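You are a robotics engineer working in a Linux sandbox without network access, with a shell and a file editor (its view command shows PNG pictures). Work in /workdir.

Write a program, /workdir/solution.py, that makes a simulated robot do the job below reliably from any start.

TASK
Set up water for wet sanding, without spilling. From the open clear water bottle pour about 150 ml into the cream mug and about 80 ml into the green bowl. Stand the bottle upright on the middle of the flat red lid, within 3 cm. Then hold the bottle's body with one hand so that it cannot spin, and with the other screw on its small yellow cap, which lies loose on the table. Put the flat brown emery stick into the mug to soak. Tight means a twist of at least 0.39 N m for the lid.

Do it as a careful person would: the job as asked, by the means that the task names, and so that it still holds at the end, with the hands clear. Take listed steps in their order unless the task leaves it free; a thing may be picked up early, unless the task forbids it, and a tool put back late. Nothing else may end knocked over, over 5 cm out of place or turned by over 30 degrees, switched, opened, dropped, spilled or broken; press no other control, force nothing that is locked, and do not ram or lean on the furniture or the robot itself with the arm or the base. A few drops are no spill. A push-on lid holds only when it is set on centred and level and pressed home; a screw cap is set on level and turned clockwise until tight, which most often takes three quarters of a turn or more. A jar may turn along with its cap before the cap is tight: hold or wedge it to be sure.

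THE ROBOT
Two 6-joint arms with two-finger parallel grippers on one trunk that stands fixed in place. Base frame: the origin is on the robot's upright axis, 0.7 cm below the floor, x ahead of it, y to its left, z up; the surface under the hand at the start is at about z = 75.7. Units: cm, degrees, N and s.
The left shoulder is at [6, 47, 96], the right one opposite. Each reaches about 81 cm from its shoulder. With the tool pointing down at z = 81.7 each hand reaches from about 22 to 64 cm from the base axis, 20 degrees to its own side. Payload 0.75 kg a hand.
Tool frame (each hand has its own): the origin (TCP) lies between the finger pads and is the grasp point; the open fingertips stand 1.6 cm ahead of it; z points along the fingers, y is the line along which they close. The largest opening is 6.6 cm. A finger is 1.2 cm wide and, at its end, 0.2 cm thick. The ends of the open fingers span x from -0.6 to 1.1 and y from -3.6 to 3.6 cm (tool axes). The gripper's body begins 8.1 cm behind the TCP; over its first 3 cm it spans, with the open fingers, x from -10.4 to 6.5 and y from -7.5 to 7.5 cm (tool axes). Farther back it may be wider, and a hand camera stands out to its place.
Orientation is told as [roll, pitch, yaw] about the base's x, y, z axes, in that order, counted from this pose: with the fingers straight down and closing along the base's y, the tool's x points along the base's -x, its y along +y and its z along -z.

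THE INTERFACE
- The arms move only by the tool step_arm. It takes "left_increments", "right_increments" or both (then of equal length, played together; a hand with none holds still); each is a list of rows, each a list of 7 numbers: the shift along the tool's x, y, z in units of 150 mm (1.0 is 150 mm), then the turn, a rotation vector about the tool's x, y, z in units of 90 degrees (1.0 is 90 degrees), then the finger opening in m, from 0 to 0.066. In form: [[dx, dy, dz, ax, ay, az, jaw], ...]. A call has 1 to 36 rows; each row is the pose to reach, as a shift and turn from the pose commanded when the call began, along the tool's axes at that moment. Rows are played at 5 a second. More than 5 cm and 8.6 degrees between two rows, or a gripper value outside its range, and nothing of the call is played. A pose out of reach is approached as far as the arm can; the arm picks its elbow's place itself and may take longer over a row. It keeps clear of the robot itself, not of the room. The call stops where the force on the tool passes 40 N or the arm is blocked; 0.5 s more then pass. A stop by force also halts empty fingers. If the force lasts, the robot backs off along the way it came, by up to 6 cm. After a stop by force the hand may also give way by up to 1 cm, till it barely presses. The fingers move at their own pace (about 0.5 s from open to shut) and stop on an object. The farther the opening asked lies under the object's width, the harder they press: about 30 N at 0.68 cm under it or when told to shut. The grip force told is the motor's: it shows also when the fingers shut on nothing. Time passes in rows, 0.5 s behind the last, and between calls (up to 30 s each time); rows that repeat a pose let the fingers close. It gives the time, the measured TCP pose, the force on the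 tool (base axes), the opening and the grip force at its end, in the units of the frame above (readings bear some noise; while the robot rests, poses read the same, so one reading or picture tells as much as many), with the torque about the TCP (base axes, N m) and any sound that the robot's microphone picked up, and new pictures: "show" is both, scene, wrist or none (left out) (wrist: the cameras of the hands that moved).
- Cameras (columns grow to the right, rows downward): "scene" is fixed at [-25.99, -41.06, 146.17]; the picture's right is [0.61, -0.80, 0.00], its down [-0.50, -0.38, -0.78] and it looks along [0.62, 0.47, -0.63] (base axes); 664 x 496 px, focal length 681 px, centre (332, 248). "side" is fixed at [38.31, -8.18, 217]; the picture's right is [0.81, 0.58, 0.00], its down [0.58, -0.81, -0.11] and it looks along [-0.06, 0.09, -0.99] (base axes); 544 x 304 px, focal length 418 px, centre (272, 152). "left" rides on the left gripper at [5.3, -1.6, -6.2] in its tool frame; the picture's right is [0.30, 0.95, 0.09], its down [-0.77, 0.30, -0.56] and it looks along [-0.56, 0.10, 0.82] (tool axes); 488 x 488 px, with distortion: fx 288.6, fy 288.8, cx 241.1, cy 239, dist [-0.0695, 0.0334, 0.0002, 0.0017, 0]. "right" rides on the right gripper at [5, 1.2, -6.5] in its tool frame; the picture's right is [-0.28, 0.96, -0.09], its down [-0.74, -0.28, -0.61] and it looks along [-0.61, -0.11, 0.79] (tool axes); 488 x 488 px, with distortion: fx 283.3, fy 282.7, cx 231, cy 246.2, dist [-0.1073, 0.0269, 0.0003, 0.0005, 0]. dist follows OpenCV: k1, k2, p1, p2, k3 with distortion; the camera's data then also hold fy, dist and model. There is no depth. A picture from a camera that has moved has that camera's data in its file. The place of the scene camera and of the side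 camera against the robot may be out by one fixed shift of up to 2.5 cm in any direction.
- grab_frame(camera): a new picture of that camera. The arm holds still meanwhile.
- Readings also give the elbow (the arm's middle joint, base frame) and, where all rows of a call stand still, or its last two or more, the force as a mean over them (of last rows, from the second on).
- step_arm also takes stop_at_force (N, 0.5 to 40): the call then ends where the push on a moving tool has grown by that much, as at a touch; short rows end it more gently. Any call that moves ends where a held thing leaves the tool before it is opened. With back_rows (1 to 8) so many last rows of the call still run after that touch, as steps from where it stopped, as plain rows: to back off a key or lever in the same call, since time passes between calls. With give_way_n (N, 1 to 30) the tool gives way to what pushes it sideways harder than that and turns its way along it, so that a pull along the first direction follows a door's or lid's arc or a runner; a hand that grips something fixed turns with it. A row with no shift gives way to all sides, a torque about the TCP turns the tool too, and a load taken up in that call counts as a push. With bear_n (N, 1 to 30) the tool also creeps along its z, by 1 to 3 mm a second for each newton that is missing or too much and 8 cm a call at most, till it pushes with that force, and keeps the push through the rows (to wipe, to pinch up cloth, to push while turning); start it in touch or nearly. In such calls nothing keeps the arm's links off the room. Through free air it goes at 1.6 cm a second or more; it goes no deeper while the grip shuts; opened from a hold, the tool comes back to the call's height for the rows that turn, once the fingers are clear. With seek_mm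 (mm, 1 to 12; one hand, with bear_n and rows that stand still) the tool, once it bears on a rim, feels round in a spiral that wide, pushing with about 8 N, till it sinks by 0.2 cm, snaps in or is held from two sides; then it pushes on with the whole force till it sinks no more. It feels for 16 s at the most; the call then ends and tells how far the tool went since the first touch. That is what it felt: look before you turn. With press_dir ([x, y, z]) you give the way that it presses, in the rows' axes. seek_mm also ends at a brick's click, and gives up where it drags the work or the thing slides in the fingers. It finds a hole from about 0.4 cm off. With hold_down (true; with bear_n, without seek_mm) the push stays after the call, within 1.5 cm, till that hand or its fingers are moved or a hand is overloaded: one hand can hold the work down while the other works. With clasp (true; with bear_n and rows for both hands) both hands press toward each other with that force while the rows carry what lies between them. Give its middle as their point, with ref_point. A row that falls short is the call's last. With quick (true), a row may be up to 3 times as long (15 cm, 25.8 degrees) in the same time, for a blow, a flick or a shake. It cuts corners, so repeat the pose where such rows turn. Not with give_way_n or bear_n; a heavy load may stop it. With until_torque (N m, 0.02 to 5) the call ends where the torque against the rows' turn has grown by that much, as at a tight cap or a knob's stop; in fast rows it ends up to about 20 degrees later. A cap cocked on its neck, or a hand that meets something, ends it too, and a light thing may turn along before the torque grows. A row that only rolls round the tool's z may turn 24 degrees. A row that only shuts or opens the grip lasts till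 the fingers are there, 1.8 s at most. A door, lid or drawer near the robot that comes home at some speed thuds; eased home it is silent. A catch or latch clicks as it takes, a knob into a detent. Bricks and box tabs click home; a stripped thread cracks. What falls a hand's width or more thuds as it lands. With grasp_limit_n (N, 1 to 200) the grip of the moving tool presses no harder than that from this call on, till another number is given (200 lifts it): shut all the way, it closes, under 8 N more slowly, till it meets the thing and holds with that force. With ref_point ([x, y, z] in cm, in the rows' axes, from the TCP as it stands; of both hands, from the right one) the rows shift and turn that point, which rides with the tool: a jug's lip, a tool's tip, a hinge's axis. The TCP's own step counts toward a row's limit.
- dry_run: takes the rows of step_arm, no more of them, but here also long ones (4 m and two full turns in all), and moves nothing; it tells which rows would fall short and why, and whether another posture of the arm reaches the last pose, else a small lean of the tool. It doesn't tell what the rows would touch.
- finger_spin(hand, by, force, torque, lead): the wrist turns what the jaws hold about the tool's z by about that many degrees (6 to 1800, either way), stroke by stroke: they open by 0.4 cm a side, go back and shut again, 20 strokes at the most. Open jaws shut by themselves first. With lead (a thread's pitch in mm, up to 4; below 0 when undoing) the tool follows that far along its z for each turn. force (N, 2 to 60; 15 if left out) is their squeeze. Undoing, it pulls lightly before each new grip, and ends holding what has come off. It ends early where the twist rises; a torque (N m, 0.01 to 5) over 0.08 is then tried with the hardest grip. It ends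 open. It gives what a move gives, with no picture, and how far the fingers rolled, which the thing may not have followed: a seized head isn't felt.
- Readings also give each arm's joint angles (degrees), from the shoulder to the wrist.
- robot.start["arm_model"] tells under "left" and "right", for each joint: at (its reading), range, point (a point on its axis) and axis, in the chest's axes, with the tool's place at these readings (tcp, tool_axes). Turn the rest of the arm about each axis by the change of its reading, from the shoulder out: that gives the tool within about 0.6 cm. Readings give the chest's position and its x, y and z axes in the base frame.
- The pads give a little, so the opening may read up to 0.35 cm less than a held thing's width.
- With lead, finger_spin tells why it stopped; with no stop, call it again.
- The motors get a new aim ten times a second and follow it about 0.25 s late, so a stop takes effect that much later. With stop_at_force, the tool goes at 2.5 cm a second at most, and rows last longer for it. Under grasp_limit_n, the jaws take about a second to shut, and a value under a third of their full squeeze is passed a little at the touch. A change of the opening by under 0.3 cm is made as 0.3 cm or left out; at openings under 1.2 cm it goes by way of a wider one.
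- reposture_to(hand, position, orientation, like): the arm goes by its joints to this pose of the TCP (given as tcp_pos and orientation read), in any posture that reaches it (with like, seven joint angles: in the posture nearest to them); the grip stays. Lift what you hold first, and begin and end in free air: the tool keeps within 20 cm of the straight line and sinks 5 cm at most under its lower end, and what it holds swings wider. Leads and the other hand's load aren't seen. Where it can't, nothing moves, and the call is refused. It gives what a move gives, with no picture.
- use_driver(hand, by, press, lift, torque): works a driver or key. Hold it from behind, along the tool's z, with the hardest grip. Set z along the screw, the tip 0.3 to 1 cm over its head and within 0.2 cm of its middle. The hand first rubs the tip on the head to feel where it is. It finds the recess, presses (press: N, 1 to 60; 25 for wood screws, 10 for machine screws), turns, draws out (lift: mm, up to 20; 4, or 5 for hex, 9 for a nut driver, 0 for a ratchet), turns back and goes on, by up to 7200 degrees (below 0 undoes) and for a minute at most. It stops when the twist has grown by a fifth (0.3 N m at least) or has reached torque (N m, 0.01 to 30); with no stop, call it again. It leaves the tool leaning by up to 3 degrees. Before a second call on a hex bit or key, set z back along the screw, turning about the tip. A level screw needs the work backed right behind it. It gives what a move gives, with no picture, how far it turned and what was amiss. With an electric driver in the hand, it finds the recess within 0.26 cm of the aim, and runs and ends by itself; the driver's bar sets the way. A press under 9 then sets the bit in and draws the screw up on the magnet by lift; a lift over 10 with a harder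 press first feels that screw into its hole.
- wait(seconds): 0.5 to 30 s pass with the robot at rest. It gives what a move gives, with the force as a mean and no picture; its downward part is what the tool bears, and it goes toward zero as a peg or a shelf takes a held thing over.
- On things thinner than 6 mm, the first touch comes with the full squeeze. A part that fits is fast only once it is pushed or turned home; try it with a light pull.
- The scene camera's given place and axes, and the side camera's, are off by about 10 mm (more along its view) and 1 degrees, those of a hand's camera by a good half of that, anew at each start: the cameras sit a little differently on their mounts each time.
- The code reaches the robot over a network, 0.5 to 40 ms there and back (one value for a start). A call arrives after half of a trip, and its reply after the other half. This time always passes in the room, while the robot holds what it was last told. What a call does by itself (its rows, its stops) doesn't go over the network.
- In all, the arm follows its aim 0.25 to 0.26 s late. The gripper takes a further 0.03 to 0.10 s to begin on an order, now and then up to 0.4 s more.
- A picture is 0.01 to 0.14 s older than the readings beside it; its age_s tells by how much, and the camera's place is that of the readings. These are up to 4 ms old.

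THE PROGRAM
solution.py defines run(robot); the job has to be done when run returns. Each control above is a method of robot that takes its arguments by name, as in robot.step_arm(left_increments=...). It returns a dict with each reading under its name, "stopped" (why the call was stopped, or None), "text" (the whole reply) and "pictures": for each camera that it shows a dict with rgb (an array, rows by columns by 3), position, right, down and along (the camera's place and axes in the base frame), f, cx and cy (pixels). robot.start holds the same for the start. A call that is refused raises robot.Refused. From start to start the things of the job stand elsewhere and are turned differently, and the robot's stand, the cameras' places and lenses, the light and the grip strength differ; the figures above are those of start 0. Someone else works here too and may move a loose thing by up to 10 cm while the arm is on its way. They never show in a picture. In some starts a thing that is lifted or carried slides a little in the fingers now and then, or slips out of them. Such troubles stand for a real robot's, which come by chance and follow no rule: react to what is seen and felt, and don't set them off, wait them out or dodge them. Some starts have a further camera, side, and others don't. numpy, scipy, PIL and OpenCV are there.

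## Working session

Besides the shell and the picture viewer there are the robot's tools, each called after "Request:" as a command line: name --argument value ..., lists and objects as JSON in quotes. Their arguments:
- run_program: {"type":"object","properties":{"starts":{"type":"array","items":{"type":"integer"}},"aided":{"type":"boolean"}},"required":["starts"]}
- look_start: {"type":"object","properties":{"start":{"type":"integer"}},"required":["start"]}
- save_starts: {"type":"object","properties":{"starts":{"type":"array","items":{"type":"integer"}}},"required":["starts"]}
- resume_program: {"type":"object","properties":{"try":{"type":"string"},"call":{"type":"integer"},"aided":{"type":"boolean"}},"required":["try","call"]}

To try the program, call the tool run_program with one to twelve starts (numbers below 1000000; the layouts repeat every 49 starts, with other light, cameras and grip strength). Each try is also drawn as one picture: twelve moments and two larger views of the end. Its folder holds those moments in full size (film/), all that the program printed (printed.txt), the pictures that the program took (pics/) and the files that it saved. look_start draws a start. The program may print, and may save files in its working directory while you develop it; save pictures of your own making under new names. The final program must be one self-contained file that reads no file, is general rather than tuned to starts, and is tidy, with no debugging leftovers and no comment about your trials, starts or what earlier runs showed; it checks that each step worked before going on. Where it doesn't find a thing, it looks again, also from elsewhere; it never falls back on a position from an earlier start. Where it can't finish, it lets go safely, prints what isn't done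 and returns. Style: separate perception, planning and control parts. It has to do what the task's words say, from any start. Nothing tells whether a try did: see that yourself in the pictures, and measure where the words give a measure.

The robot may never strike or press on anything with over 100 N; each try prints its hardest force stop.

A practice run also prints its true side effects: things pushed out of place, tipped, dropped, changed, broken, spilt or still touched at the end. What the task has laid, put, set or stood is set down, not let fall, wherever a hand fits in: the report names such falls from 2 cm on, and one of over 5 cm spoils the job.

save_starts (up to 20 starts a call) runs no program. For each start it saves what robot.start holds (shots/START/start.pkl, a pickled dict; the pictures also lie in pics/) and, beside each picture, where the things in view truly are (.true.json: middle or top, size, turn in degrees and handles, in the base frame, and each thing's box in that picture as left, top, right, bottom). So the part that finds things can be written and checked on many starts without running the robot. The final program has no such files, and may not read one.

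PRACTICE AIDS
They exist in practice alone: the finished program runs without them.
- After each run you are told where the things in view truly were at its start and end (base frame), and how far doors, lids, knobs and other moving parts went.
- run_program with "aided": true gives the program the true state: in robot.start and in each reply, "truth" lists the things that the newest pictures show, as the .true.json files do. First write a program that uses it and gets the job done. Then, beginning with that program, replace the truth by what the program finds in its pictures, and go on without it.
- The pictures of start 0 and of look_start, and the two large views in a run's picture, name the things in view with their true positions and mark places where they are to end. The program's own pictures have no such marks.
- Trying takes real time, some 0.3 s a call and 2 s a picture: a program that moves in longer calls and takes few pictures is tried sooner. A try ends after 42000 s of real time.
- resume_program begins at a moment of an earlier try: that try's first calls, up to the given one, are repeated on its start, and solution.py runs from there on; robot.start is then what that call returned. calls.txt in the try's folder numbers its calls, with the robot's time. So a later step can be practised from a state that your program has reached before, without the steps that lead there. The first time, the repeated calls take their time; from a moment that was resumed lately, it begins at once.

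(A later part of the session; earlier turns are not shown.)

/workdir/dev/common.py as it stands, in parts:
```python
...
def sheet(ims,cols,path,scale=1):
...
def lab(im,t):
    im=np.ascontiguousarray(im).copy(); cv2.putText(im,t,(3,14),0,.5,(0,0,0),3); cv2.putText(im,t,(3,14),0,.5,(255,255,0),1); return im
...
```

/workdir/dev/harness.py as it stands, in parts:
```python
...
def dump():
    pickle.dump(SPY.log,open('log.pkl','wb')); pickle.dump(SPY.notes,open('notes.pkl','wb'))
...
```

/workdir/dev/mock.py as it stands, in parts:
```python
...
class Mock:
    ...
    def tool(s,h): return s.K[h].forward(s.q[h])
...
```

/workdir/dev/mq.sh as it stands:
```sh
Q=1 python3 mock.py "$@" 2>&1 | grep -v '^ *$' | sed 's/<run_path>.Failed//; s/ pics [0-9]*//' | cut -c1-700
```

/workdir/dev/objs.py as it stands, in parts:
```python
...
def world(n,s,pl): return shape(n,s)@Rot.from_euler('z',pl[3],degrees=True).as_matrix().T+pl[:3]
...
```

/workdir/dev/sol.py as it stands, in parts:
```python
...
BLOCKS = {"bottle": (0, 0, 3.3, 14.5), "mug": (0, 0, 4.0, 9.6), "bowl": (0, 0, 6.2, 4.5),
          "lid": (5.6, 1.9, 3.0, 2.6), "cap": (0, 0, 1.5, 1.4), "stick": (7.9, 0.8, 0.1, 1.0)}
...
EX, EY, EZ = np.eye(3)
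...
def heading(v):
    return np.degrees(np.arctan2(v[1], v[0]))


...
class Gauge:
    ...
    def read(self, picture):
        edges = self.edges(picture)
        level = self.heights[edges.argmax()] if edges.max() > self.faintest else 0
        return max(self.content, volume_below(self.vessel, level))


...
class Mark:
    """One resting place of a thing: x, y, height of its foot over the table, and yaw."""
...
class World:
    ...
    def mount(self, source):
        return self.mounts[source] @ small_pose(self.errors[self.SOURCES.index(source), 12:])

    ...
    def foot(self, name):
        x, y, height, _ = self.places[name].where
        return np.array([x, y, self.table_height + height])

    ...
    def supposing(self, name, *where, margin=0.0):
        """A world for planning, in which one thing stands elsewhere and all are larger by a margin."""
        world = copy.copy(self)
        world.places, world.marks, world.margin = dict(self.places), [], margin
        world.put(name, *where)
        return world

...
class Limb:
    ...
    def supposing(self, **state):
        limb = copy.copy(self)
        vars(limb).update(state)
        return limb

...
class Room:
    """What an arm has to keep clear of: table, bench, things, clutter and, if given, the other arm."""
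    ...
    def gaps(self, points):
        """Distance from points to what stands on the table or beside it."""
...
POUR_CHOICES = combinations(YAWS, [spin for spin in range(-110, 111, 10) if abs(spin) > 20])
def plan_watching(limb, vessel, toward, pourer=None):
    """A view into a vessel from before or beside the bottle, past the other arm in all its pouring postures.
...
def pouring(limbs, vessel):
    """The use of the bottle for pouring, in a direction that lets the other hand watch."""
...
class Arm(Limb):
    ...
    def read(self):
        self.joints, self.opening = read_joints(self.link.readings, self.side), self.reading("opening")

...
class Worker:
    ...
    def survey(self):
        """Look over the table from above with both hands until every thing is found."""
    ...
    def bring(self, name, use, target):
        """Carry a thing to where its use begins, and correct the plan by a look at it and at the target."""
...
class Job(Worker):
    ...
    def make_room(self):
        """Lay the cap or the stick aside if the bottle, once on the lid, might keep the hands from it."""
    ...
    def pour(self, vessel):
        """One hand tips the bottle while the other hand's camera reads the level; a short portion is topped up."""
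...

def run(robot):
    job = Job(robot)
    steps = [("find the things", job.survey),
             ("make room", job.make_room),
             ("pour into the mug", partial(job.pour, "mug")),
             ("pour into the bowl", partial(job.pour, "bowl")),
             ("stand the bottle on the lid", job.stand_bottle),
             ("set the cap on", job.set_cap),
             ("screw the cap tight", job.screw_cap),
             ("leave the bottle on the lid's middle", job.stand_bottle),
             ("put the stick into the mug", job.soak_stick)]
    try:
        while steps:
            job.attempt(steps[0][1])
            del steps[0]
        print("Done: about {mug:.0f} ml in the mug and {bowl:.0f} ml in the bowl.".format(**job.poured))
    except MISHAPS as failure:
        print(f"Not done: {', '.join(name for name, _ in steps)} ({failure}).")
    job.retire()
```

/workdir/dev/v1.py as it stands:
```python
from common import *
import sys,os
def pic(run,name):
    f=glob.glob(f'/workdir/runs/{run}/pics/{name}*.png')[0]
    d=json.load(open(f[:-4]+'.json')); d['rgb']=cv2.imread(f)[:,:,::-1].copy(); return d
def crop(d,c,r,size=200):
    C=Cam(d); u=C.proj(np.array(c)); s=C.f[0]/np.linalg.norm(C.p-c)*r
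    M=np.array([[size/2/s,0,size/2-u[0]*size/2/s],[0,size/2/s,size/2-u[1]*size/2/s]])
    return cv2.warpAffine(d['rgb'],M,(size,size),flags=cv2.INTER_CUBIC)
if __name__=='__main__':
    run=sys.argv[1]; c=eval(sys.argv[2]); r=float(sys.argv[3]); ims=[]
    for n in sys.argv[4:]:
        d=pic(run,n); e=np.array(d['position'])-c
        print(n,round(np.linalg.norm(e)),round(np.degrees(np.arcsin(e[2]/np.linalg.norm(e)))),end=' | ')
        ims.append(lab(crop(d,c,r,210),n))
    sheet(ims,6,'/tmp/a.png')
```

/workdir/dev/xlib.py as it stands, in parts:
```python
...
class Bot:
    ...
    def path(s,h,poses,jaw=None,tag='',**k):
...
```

```bash
cd /workdir/dev; cat > tl.py <<'E'
# timeline of a plain run: calls with their pictures
import sys,glob,os
d=f'/workdir/runs/{sys.argv[1]}'; L=[l.split() for l in open(d+'/calls.txt')]
P=[os.path.basename(p)[:-4] for p in sorted(glob.glob(d+'/pics/*.png')) if not os.path.basename(p).startswith('000')]
k=0; out=[]
for l in L:
    if l[3]=='grab_frame':
        n,c=P[k].split('_'); k+=1; t=n+dict(left='L',right='R',scene='S',side='D')[c]
    else: t=f"[{l[0]}:{float(l[1]):.0f}{'' if l[3]=='step_arm' else l[3]}{' '.join(l[4:])}]"
    if int(sys.argv[2])<=int(l[0])<=int(sys.argv[3]): out.append(t)
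print(' '.join(out))
E
python3 tl.py 034_start367 25 290
```

```text
[25:82] 037S 038D [28:94] [29:98] 042L 043S 044D [33:101] 046L [35:103] [36:107] [37:109] [38:111] [39:116] 054L 055S 056D [43:122] [44:126] 060R 061S 062D [48:132] [49:138] [50:140] 067L 068S 069D [54:147] 071R 072S 073D [58:151] [59:152] 076R 077R 078R 079R 080R [65:154] [66:155] 084R [68:158] [69:166] [70:168] 089L 090S 091D [74:175] 093R 094S 095D [78:179] [79:180] 098R 099R 100R 101R 102R [85:182] [86:183] 105R [88:186] [89:194] 109L 110S 111D [93:200] [94:204] 114R 115S 116D [98:210] [99:212] 119R 120R 121R 122R 123R [105:214] [106:215] 127R [108:218] [109:220wait] 130R 131R 132R [113:222] [114:223] 135R [116:226] [117:234] [118:236] 140L 141S 142D [122:242] [123:246] 145R 146S 147D [127:251] [128:252] 150R 151R 152R 153R 154R [134:255] [135:256] 157R [137:257] 159R [139:258] 161R [141:259] 164R [143:260] 166R [145:261] 168R [147:262] 170R [149:263] 172R [151:264] 174R [153:265] 176R [155:266] 178R [157:267] 180R [159:268] 182R [161:269] 184R [163:270] 186R [165:271] 188R [167:272] 190R [169:273] 193R [171:275] [172:278wait] 196R 197R 198R [176:280] [177:281] 201R [179:282] 203R [181:283] 205R [183:284] 207R [185:285] 209R [187:286] 211R [189:287] 213R [191:288] 216R [193:289] 218R [195:290] 220R [197:291] 222R [199:292] 224R [201:293] 226R [203:294] 228R [205:295] 230R [207:297] [208:300wait] 233R 234R 235R [212:302] [213:303] 238R [215:304] 241R [217:305] 243R [219:306] 245R [221:307] 247R [223:309] [224:312wait] 250R 251R 252R [228:314] [229:315] 255R [231:316] 257R [233:317] 259R [235:318] 261R [237:319] 263R [239:321] [240:324wait] 267R 268R 269R [244:333] [245:335] 272L 273S 274D [249:342] 276R 277S 278D [253:350] [254:355] [255:358] [256:360] [257:362] [258:367] 286L 287S 288D [262:375] 290L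 291S 292D [266:381] 294R 295S 296D [270:386] 298L 299S 300D [274:388] [275:392] 303R 304S 305D [279:396] 307R 308S 309D [283:399] [284:402]
```

View /workdir/runs/034_start367/film.png

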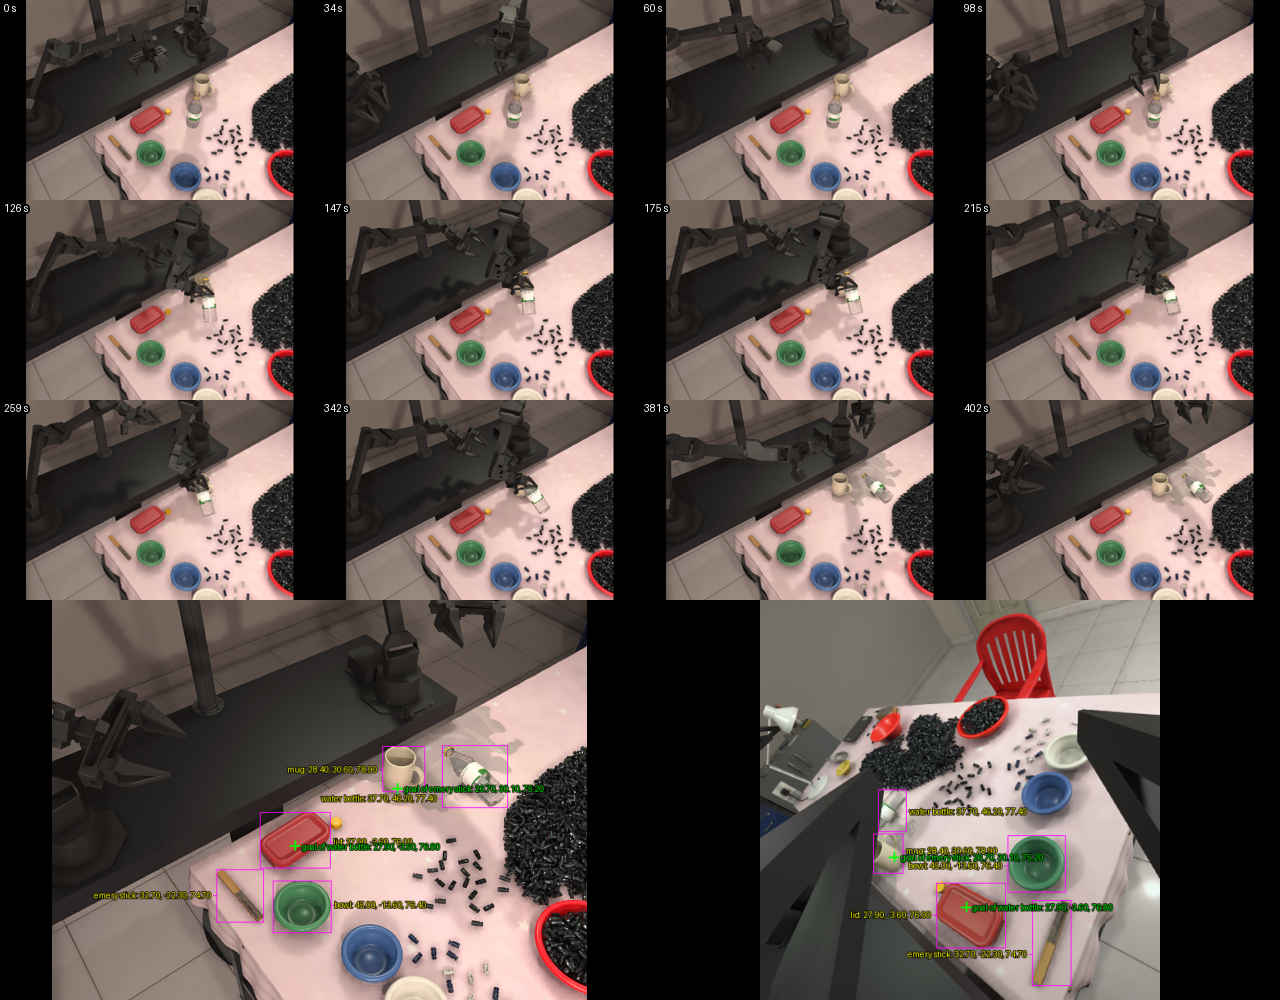

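```bash
cd /workdir/dev; python3 v1.py 034_start367 '[29.5,31,82]' 11 076 084 098 105 119 127 135 150 157 180 193 196 230 247 263 267 276 294; cp /tmp/a.png /tmp/b.png; python3 - <<'E'
from v1 import *
r='034_start367'
ims=[lab(cv2.resize(pic(r,n)['rgb'],(210,210),interpolation=cv2.INTER_AREA),n) for n in('054','067','089','109','140','272')]
sheet(ims,6,'/tmp/a.png'); cv2.imwrite('/tmp/a.png',np.vstack([cv2.imread('/tmp/b.png'),cv2.imread('/tmp/a.png')]))
E
```

```text
076 48 56 | 084 48 56 | 098 47 55 | 105 47 55 | 119 47 56 | 127 47 56 | 135 47 56 | 150 47 50 | 157 47 50 | 180 47 50 | 193 47 50 | 196 47 50 | 230 47 50 | 247 47 50 | 263 47 50 | 267 47 50 | 276 37 45 | 294 44 55 | 
```

View /tmp/a.png

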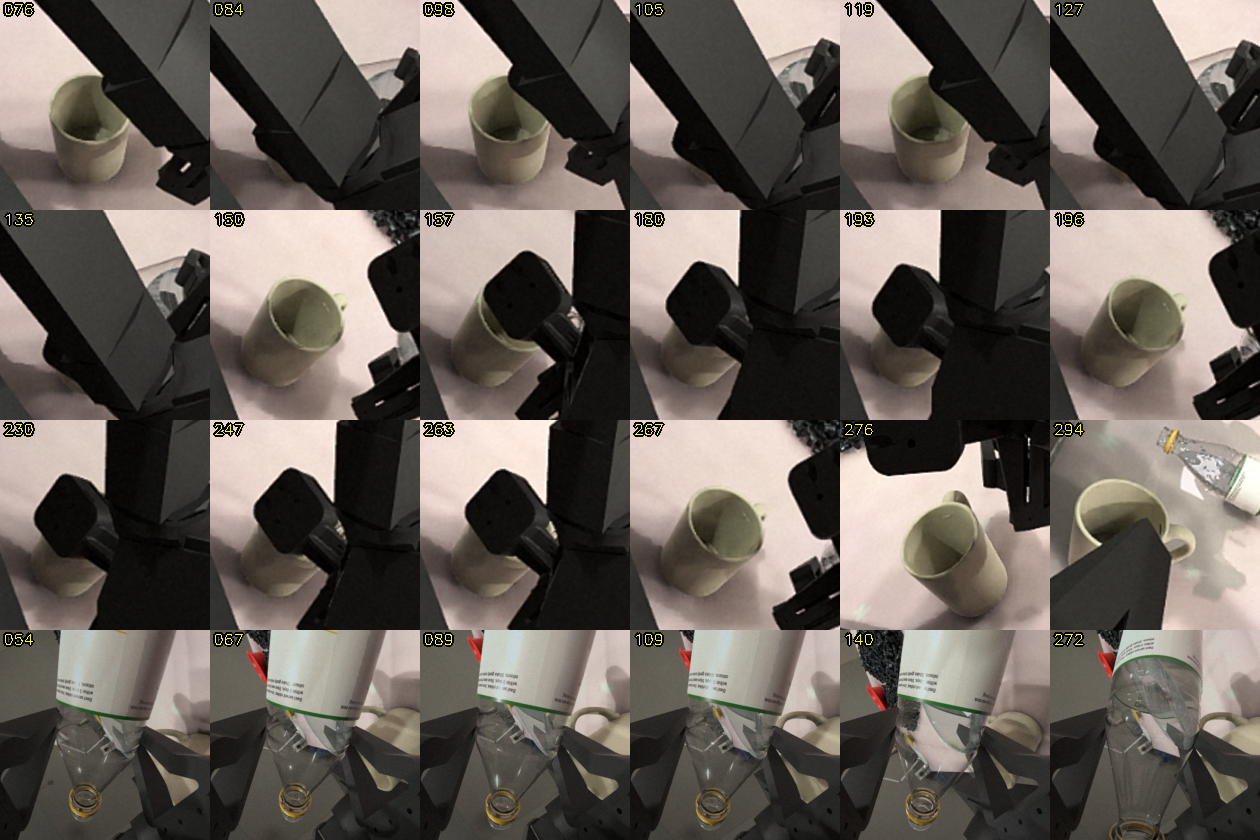

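```bash
cd /workdir/dev; cat > /tmp/tail2.py <<'E'

import pickle as _pk, sys as _sys
def _gap(limb,vessel,view,pourer):
    W=limb.world; eye=(W.tool(limb.side,view.joints[0])@W.mount(limb.side))[:3,3]; t=W.foot(vessel)+BLOCKS[vessel][3]*EZ
    e=eye-t; return Room(W,['bottle',vessel],pourer).gaps(np.linspace(eye,t+EZ,60)).min(),norm(e),np.degrees(np.arcsin(e[2]/norm(e))),heading(-e)
_pour=Job.pour
def pour2(self,vessel):
    arm, plan = self.bring("bottle", pouring(self.arms.values(), vessel), vessel)
    toward, spin = (c[plan.index] for c in POUR_CHOICES); pr=arm.supposing(joints=plan.joints)
    view = plan_watching(arm.other, vessel, toward, pr)
    g=_gap(arm.other,vessel,view,pr)
    open('/tmp/views.txt','a').write(f"{self.link.robot.n} {vessel} {self.world.foot(vessel)[:2].round()} {arm.side} pour {plan.cost:.1f} toward {toward} spin {spin} view {view.cost:.1f} gap {g[0]:.1f} d{g[1]:.0f} el{g[2]:.0f} az{g[3]:.0f}\n")
    if vessel=='bowl': raise SystemError
Job.pour=pour2
E
sed -n 8,20p mock.py | cut -c1-200; sed -n 118,126p mock.py | cut -c1-260
```

```text
class Refused(Exception): pass
W={'bottle':5.7,'cap':3.0,'stick':1.7}
class Mock:
    Refused=Refused
    def __init__(s,n,trouble=0):
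        st,tr,_=load(n); s.st=st; s.rng=np.random.default_rng(n+1000*trouble); s.trouble=trouble; s.clock=0; s.K={h:Kinematics(h,st) for h in('left','right')}
        s.q={h:read_joints(st,h) for h in s.K}; s.qc=dict(s.q); s.cmd={h:s.K[h].forward(s.q[h]) for h in s.K}; s.jaw={h:6.6 for h in s.K}; s.held={}
        s.z=tr['bottle']['foot_top_z'][0]; tr.setdefault('cap',dict(centre=[40,-50],yaw=0))
        s.T={k:pose([*(mugc(t) if k=='mug' else t['centre'][:2]),s.z],turn(EZ,t['yaw']+180*(k=='stick'))) for k,t in tr.items()}
        s.P={c:Picture(c,d,st) for c,d in st['pictures'].items()}; s.M={c:(inv(read_tool(st,c)) if c in s.K else np.eye(4))@p.frame for c,p in s.P.items()}
        s.ml={'bottle':s.rng.uniform(270,410),'mug':0,'bowl':0,'spill':0}; s.twist=0; s.on=False; s.events=[]; s.npic=0
        s.start=dict(st,**s.reply(list(s.P)))
    def tool(s,h): return s.K[h].forward(s.q[h])
            if s.twist>300: s.events.append('tight' if s.held else 'unheld'); text='the twist reached 0.55 N m'
        return s.reply(text=text)
def once(n,trouble=0):
    import runpy
    os.makedirs(f'/tmp/m/{n}',exist_ok=True); os.chdir(f'/tmp/m/{n}'); R=Mock(n,trouble); t=time.time(); G=runpy.run_path(SRC); G['run'].__globals__['dump']=lambda:0
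    with open('printed.txt','w') as f, contextlib.redirect_stdout(f): G['run'](R)
    txt=open('printed.txt').read().strip(' .\n').split('\n'); bad=[(l[:28]+l[l.rfind("("):] if l[0]=="N" else l[:130]) for l in txt if l.startswith(('Not done','<run_path>')) or 'Error' in l[:25]]
    if os.environ.get('Q') and not bad and R.events[-1:]==['soak'] and set(R.events)<={'soak','tight'} and R.ml['spill']<1 and abs(R.ml['mug']-150)<12 and abs(R.ml['bowl']-80)<8 and 'RAISED' not in ''.join(txt): return f"{n}:{R.clock:.0f}/{R.ml['mug']:.0f}/{R.
    return f"{n} sim {R.clock:.0f} cpu {time.time()-t:.0f} pics {R.npic} ml {R.ml['mug']:.0f}/{R.ml['bowl']:.0f}/{R.ml['spill']:.0f} lid {norm((R.T['bottle']-R.T['lid'])[:2,3]):.1f} {','.join(R.events)} {bad or ''}"
```

```bash
cd /workdir/dev; python3 tl.py 034_start404 255 440
```

```text
279L [256:239] 282L [258:240] 284L [260:241] 286L [262:242] 288L [264:243] 290L [266:244] 292L [268:245] 294L [270:246] 296L [272:247] 298L [274:248] 300L [276:249] 302L [278:250] 304L [280:250] 306L [282:251] 308L [284:255] [285:257wait] 312L 313L 314L [289:262] [290:267] 317R 318S 319D 320S 321D 322S 323D [298:274] 325L 326S 327D [302:280] [303:282] [304:284] [305:287] [306:289] [307:292] [308:295] 336R 337S 338D [312:296] [313:298] 341R 342S 343D [317:301] 345R [319:303] [320:305] [321:307] [322:310] [323:315] 352R 353S 354D [327:321] [328:324] 357L 358R [331:325] [332:328] 361L 362R [335:330] [336:333] 366L 367R [339:334] [340:336] [341:338] 371L 372R [344:344] [345:345] [346:348] 376R 377S 378D [350:351] 380R [352:352] [353:356] [354:358] [355:361] [356:366] [357:370] [358:371] [359:378] 390L 391S 392D [363:380] [364:384] 395L 396S 397D [368:387] 399L 400S 401D [372:390] 403L [374:391] [375:393] [376:396] [377:398] [378:400] [379:401] [380:405] [381:406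] [382:409] 414L 415S 416D [386:411] 418L [388:412] [389:414] [390:418] [391:419] [392:421] [393:423] [394:426] [395:427] [396:430] 428L 429S 430D [400:432] 432L [402:434] [403:436] [404:437] [405:441] [406:443] [407:445] [408:446] [409:450] [410:450] [411:454] 444L 445S 446D [415:456] 448L [417:458] [418:460] [419:461] [420:464] [421:466] [422:468] [423:469] [424:472] [425:478] [426:483] [427:485] [428:487] [429:488] [430:489] [431:492] [432:493] [433:498] [434:500] [435:504]
```

View /workdir/runs/034_start404/film.png

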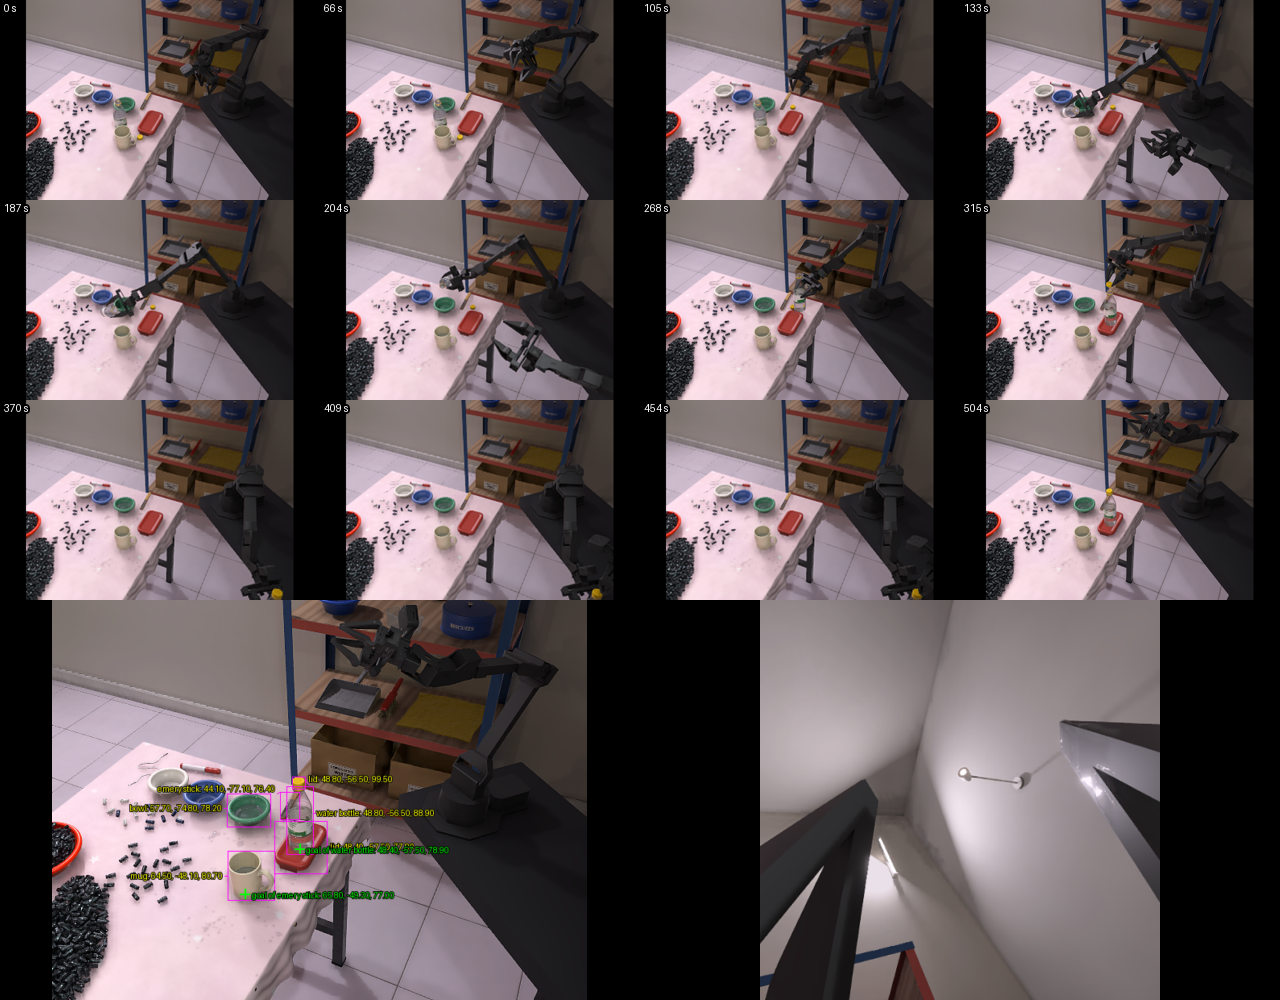

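```bash
cd /workdir/dev; python3 tl.py 034_start355 340 400; python3 - <<'E'
from v2 import *
from numpy.linalg import inv
ims=[]
for r,ns in (('034_start404',('390','399','403','418','432','448')),('033_start306',('402','406'))):
    for n in ns:
        d=pic(r,n); print(r,n,d['position'],d['along'],d['f'])
        ims.append(lab(cv2.resize(d['rgb'],(330,330),interpolation=cv2.INTER_AREA),r[-3:]+' '+n))
sheet(ims,4,'/tmp/a.png')
E
```

```text
[340:366] 370L 371R [343:368] [344:371] 375L 376R [347:372] [348:374] [349:376] 380L 381R [352:383] [353:385] [354:388] 385R 386S 387D [358:391] 389R [360:393] [361:397] [362:399] [363:401] [364:406] [365:411] [366:412] [367:419] 399L 400S 401D [371:421] 403L [373:423] [374:425] [375:427] [376:429] [377:431] [378:432] [379:434] [380:437] [381:438] [382:439] [383:441] [384:444] [385:445] [386:447] [387:449] [388:451] [389:452] [390:453] [391:455] [392:457] [393:458] [394:459] [395:460] [396:465] [397:466] [398:467] [399:469] [400:471]
034_start404 390 [26.14, 18.12, 112.84] [0.378, -0.6189, -0.6885] 248.5
034_start404 399 [26.3, 17.99, 112.69] [0.3694, -0.6271, -0.6859] 248.5
034_start404 403 [26.78, 17.43, 112.07] [0.3251, -0.5471, -0.7714] 248.5
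034_start404 418 [26.84, 17.32, 112.15] [0.3208, -0.5522, -0.7695] 248.5
034_start404 432 [26.7, 17.37, 112.1] [0.3212, -0.5521, -0.7694] 248.5
034_start404 448 [26.79, 17.23, 111.88] [0.3206, -0.5478, -0.7727] 248.5
033_start306 402 [28.12, 18.56, 113.18] [0.4848, -0.5409, -0.6873] 323.5
033_start306 406 [28.17, 17.2, 112.55] [0.4317, -0.4744, -0.7672] 323.5
```

View /tmp/a.png

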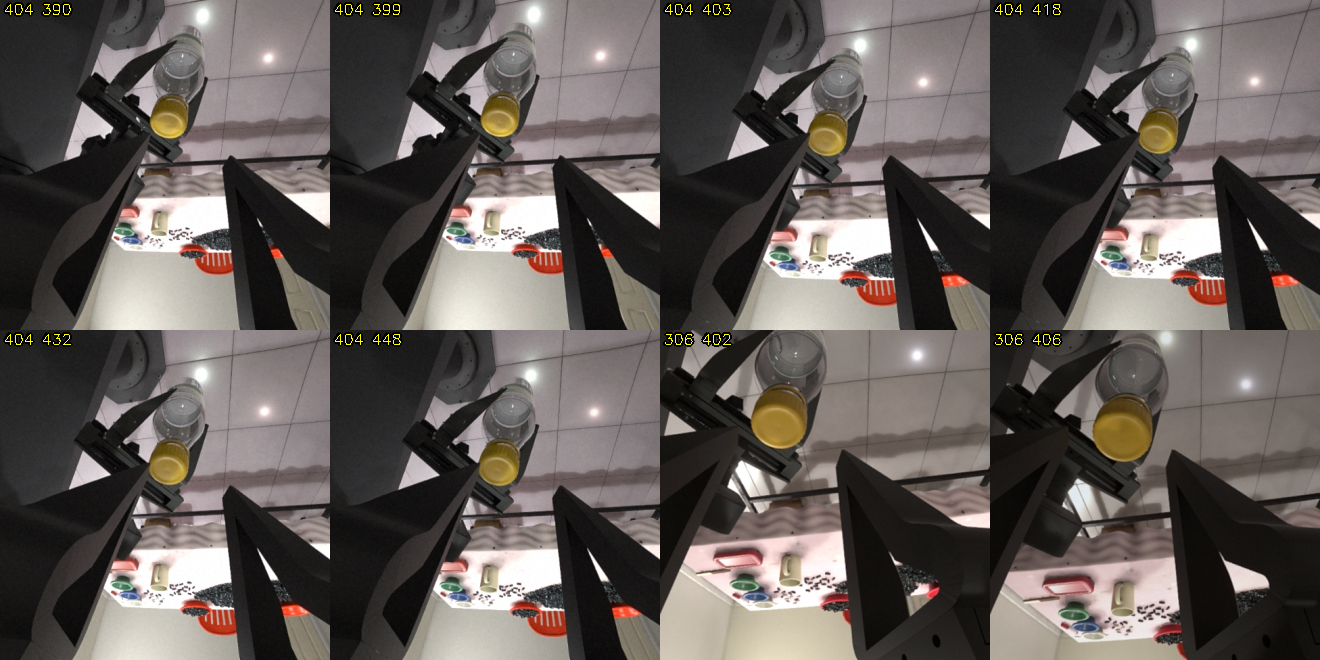

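```bash
cd /workdir/dev; cat > tl2.py <<'E'
import subprocess,sys,re
t=subprocess.run(['python3','tl.py',sys.argv[1],'25','999'],capture_output=True,text=True).stdout
t=re.sub(r'((?:\[\d+:\d+\] \d+[LR] ){8,})',lambda m:f"<pour x{m.group(1).count('[')}> ",t)
t=re.sub(r'(\d+[SD] )+','s ',t)
t=re.sub(r'((?:\[\d+:\d+\] ){3,})',lambda m:(lambda a:f"[{a[0][1:-1]}..{a[-1][1:-1]}] ")(m.group(1).split()),t)
print(t)
E
for s in 348 355 402; do echo == $s; python3 tl2.py 034_start$s; done
```

```text
== 348
s [26:77] [27:81] 037L s [31:84] 041L [33:85..39:104] 052L s [43:110] 057R s [47:114] [48:115] 062R 063R 064R 065R 066R [54:117] <pour x45> [145:162] [146:165wait] 167R 168R 169R [150:172..162:209] 186R s [166:212] 190R [168:213..178:237] 204R s [182:244] 208L s [186:247] [187:248] 213L 214L 215L 216L 217L [193:251] <pour x24> [242:276] [243:279wait] 271L 272L 273L [247:284] [248:289] 277R s [252:294] 281L s [256:298..262:312] 292R s [266:318..268:326] 298L s [272:329] 302L [274:330..279:346] 310L s [283:353] [284:356] 315L 316R [287:358] [288:361] 319L 320R [291:363] [292:366] 324L 325R [295:368] [296:371] 328L 329R [299:373] [300:376] 332L 333R [303:378] [304:381] 336L 337R [307:383] [308:386] 341L 342R [311:388] [312:391] 345L 346R [315:393] [316:396] 349L 350R [319:398] [320:401] 353L 354R [323:403] [324:406] 357L 358R [327:408] [328:411] 362L 363R [331:413..333:416] 367L 368R [336:423..338:428] 372L s [342:431] 376L [344:432..348:446] 382R s [352:448] 386R [354:450..392:513] 428L s [396:519..398:523] 434R s [402:526] 438R [404:528..408:534] 444R s [412:537] 448R [414:539..423:557] 459R s [427:559] [428:561] 464R s [432:564] 468R [434:566..442:590] 478R s [446:592..451:605] 487R [453:611] 489R [455:616]

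== 355
s [26:74..28:83] 039R s [32:86] 043R [34:88..45:120] 060R s [49:123] 064R [51:124..55:136] 072R s [63:142] 080L s [67:148] [68:153] 086R s [76:160] 094L s [80:164] [81:165] 099L 100L 101L 102L 103L [87:168] <pour x44> [176:214] [177:216wait] 200L 201L 202L [181:222] [182:229] 206R s [198:235] [199:236] 223L 224L 225L 226L 227L [205:240] <pour x8> [222:250] [223:253wait] 248L 249L 250L [227:256] <pour x32> [292:291] [293:294wait] 321L 322L 323L [297:298] [298:303] 327R s [306:310] 335L s [310:316..316:330] 346R s [320:332] [321:335] 351R s [325:338] 355R [327:340..331:352] 361R s [335:358] [336:361] 366L 367R [339:363] [340:366] 370L 371R [343:368] [344:371] 375L 376R [347:372..349:376] 380L 381R [352:383..354:388] 385R s [358:391] 389R [360:393..367:419] 399L s [371:421] 403L [373:423..404:485] 438R s [412:493] 446L s [416:499..422:514] 456R s [426:516..428:526] 462R s [432:529] 466R [434:531..439:548] 473R s [447:554] 481L s [451:560..457:576] 491R [459:582] 493R [461:586]

== 402
s [27:86] 040L s [31:88] 044L [33:90..37:104] 052L s [45:112] 061R s [49:116] [50:117] 066R 067R 068R 069R 070R [56:119] <pour x37> [131:158] [132:160wait] 154R 155R 156R [136:164] <pour x24> [185:189] [186:191wait] 211R 212R 213R [190:197] [191:205] 217L s [195:211] 221R s [199:215] [200:216] 226R 227R 228R 229R 230R [206:219] <pour x22> [251:243] [252:245wait] 280R 281R 282R [256:250] [257:254] 286L s [261:259] 290R s [265:264..272:279] 302L s [276:280] [277:287] 307L s [281:290] 311L [283:292..287:304] 318L s [291:309] [292:312] 323L 324R [295:314] [296:317] 327L 328R [299:319] [300:322] 332L 333R [303:324] [304:327] 336L 337R [307:329] [308:332] 340L 341R [311:333..313:337] 345L 346R [316:340..318:350] 351R s [322:353] 355R [324:354..327:363] 360L s [331:365] 364L [333:366..369:430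] 405R s [373:436..376:447] 412L s [380:450] 416L [382:451..389:468] 425L s [393:473..395:481] 431R s [399:484] 435R [401:486..416:525] 453L s [420:528] 457L [422:529..427:546] 464L s [435:552] [436:558] 473R s [440:564..446:577] 483L [448:585] 485L [450:589]
```

View /workdir/runs/034_start348/film.png

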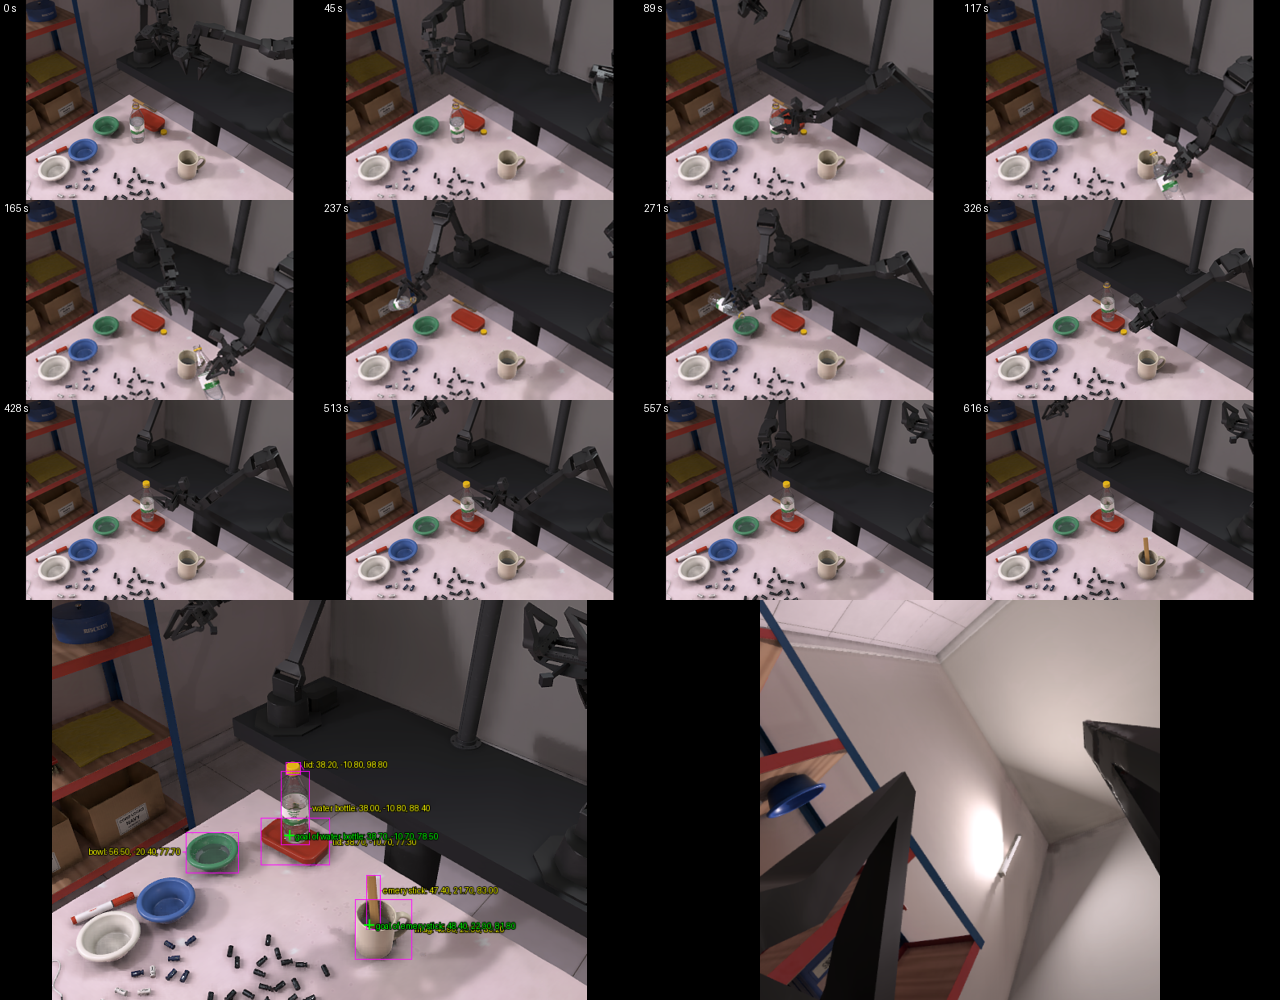

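```bash
cd /workdir/dev; python3 - <<'E'
from v1 import *
r='034_start348'
ims=[lab(crop(pic(r,n),np.array([38.2,-10.8,98.8]),4,175),n) for n in('315','319','324','328','336','345','357','362','316','320','325','329','337','346','358','363')]
ims+=[lab(cv2.resize(pic(r,n)['rgb'],(175,175),interpolation=cv2.INTER_AREA),n) for n in('434','438','444','448','459','464','468','478')]
sheet(ims,8,'/tmp/a.png')
E
sed -n 396,440p ../runs/034_start348/calls.txt | awk '{printf "%s:%s%s ",$1,$2,substr($4,1,1)}'
```

```text
396:518.6s 397:519.5s 398:523.2s 399:523.2g 400:523.2g 401:523.2g 402:526.0s 403:526.0g 404:527.5s 405:530.0s 406:531.4s 407:532.5s 408:534.4s 409:534.4g 410:534.4g 411:534.4g 412:537.2s 413:537.2g 414:538.7s 415:541.2s 416:542.5s 417:543.8s 418:545.1s 419:548.3s 420:551.3s 421:552.8s 422:554.8s 423:557.1s 424:557.1g 425:557.1g 426:557.1g 427:559.1s 428:561.4s 429:561.4g 430:561.5g 431:561.5g 432:564.3s 433:564.3g 434:565.8s 435:568.1s 436:569.4s 437:570.7s 438:572.0s 439:575.1s 440:577.7s 
```

View /tmp/a.png

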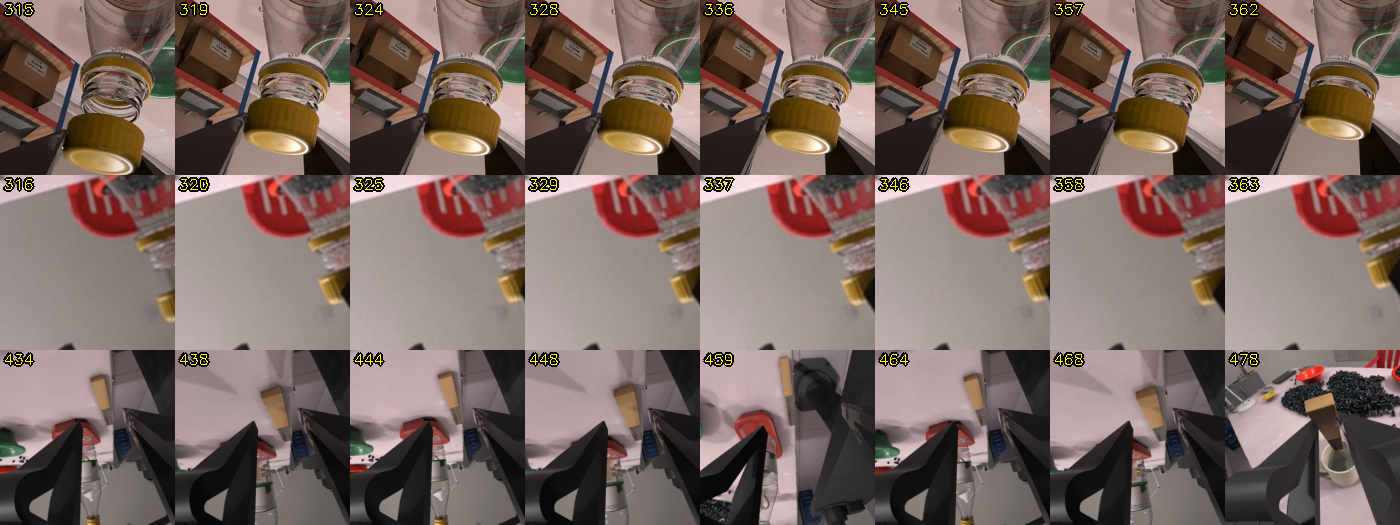

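```bash
cd /workdir/dev; sed -i 's/st,tr,_=load(n); s.st=st;/st,tr,_=load(n); s.n=n; s.st=st;/' mock.py
python3 - <<'E'
s=open('/tmp/tail2.py').read()
s=s.replace("    if vessel=='bowl': raise SystemError\n","""    W=copy.copy(self.world); W.marks=[]; W.fingers={}; W.slack={}; W.newest={}; W.places={k:Mark(k,m.where) for k,m in W.places.items()}
    _pk.dump(dict(w={k:v for k,v in vars(W).items() if k in('mounts','errors','table','handles','free_spots','clutter')},places={k:m.where for k,m in W.places.items()},side=arm.side,grip=arm.grip,joints={h:a.joints for h,a in self.arms.items()}),open(f'/tmp/pw/{self.link.robot.n}_{vessel}.pkl','wb'))
""")
s+='''
def run(robot):
    job=Job(robot); job.survey(); job.make_room(); job.pour("mug"); job.pour("bowl")
'''
open('/tmp/tail2.py','w').write(s)
E
mkdir -p /tmp/pw; cat sol.py /tmp/tail2.py > /tmp/solv.py; rm -f /tmp/views.txt; time SOL=/tmp/solv.py timeout 575 sh mq.sh 'range(49)' | grep -c sim; sort -n /tmp/views.txt | awk '{for(i=1;i<=NF;i++) if($i=="gap" && ($(i+1)<2.2 || $(i-1)>9)) print}'
```

```text
49
0 mug [37. 24.] left pour 3.0 toward 210 spin 80 view 5.3 gap 1.7 d22 el56 az46
1 mug [25. 19.] left pour 2.5 toward 180 spin 80 view 4.5 gap 1.8 d22 el56 az34
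2 mug [44. 22.] left pour 3.3 toward 290 spin 80 view 6.8 gap 1.6 d26 el56 az81
3 mug [39. 11.] left pour 2.6 toward 250 spin 80 view 6.3 gap 1.5 d22 el56 az101
4 mug [34. 31.] left pour 4.3 toward 210 spin 80 view 9.1 gap 1.5 d26 el50 az70
5 mug [48. 23.] left pour 3.2 toward 230 spin 80 view 7.5 gap 1.5 d26 el56 az59
6 mug [35. 21.] left pour 2.7 toward 210 spin 80 view 5.9 gap 1.5 d22 el56 az67
7 mug [41. 21.] left pour 3.1 toward 230 spin 80 view 6.8 gap 1.4 d22 el56 az83
8 mug [31. 24.] left pour 2.9 toward 200 spin 80 view 6.4 gap 1.5 d22 el56 az51
9 mug [36. 25.] left pour 3.4 toward 190 spin 80 view 6.6 gap 1.5 d22 el56 az47
10 mug [53. 50.] left pour 11.2 toward 300 spin 80 view 24.0 gap 1.2 d71 el44 az64
11 mug [31. 23.] left pour 2.6 toward 200 spin 80 view 5.3 gap 1.6 d22 el56 az50
12 bowl [ 57. -74.] right pour 12.1 toward 60 spin -70 view 23.3 gap 1.7 d85 el30 az-67
12 mug [ 66. -49.] right pour 13.3 toward 90 spin -80 view 24.4 gap 1.6 d78 el44 az-58
13 mug [46. 22.] left pour 3.2 toward 250 spin 80 view 7.0 gap 1.6 d26 el56 az60
14 mug [32. 22.] left pour 3.5 toward 180 spin 80 view 6.4 gap 1.5 d22 el56 az30
15 mug [32. 16.] left pour 3.5 toward 250 spin 80 view 5.4 gap 1.6 d22 el56 az108
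16 mug [48. 20.] left pour 3.2 toward 280 spin 80 view 7.2 gap 1.5 d22 el56 az78
17 mug [41. 30.] left pour 4.5 toward 300 spin 80 view 13.3 gap 0.9 d26 el50 az86
18 mug [30. 26.] left pour 3.3 toward 200 spin 80 view 7.1 gap 1.5 d22 el56 az52
19 mug [49. 40.] left pour 7.3 toward 280 spin 80 view 16.5 gap 1.6 d57 el46 az84
20 mug [35. 24.] left pour 3.3 toward 210 spin 80 view 7.0 gap 1.5 d22 el56 az48
21 mug [46. 31.] left pour 5.2 toward 230 spin 80 view 10.8 gap 1.5 d37 el50 az63
22 mug [23. 26.] left pour 3.0 toward 180 spin 80 view 7.1 gap 1.5 d22 el56 az37
23 mug [36.  7.] right pour 2.5 toward 150 spin -80 view 4.7 gap 1.7 d22 el56 az-33
24 mug [28. 30.] left pour 5.3 toward 160 spin -70 view 22.1 gap -4.4 d44 el56 az54
25 mug [42. 28.] left pour 4.3 toward 300 spin 80 view 9.4 gap 1.5 d31 el50 az84
26 mug [34. 27.] left pour 4.0 toward 180 spin 80 view 7.5 gap 1.5 d22 el56 az49
27 mug [38. 16.] left pour 2.8 toward 240 spin 80 view 5.9 gap 1.5 d22 el56 az83
28 mug [35. 20.] left pour 2.5 toward 210 spin 80 view 4.6 gap 1.8 d22 el56 az67
29 mug [35. 15.] left pour 3.1 toward 200 spin 80 view 6.3 gap 1.5 d22 el56 az25
30 mug [40.  9.] right pour 3.3 toward 130 spin -80 view 5.8 gap 1.5 d22 el56 az-88
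31 mug [33. 20.] left pour 2.5 toward 210 spin 80 view 6.5 gap 1.5 d22 el56 az28
32 mug [40. 26.] left pour 4.1 toward 200 spin 80 view 8.2 gap 1.6 d26 el50 az45
33 mug [38. 14.] left pour 2.7 toward 240 spin 80 view 5.8 gap 1.6 d22 el56 az82
34 mug [43. 12.] left pour 2.6 toward 260 spin 80 view 6.0 gap 1.5 d22 el56 az78
35 mug [36. 23.] left pour 2.9 toward 220 spin 80 view 6.3 gap 1.5 d22 el56 az67
36 mug [40. 15.] left pour 3.1 toward 210 spin 80 view 6.2 gap 1.5 d22 el56 az61
37 mug [29. 17.] left pour 3.8 toward 230 spin 70 view 5.7 gap 1.6 d22 el56 az90
38 mug [54. 44.] left pour 8.9 toward 260 spin 80 view 17.9 gap 1.6 d64 el44 az62
39 mug [34. 25.] left pour 2.8 toward 210 spin 80 view 6.4 gap 1.5 d22 el56 az49
40 mug [34. 18.] left pour 2.7 toward 220 spin 80 view 5.7 gap 1.6 d22 el56 az47
41 mug [37. 32.] left pour 4.6 toward 220 spin 80 view 9.1 gap 1.6 d31 el50 az68
42 mug [30. 19.] left pour 2.8 toward 200 spin 80 view 5.4 gap 1.7 d22 el56 az50
43 mug [46. 20.] left pour 5.6 toward 350 spin -70 view 11.1 gap 1.5 d22 el50 az99
44 mug [38. 22.] left pour 3.0 toward 230 spin 80 view 6.5 gap 1.5 d22 el56 az85
45 mug [24. 19.] left pour 3.6 toward 140 spin 80 view 6.7 gap 1.7 d22 el56 az15
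46 mug [37. 28.] left pour 3.5 toward 220 spin 80 view 7.1 gap 1.6 d26 el56 az48
47 mug [42. 28.] left pour 3.8 toward 230 spin 80 view 8.0 gap 1.6 d31 el56 az65
48 mug [41. 16.] left pour 2.4 toward 240 spin 80 view 5.8 gap 1.6 d22 el56 az21
real	6m25.698s
user	12m26.287s
sys	0m11.404s
```

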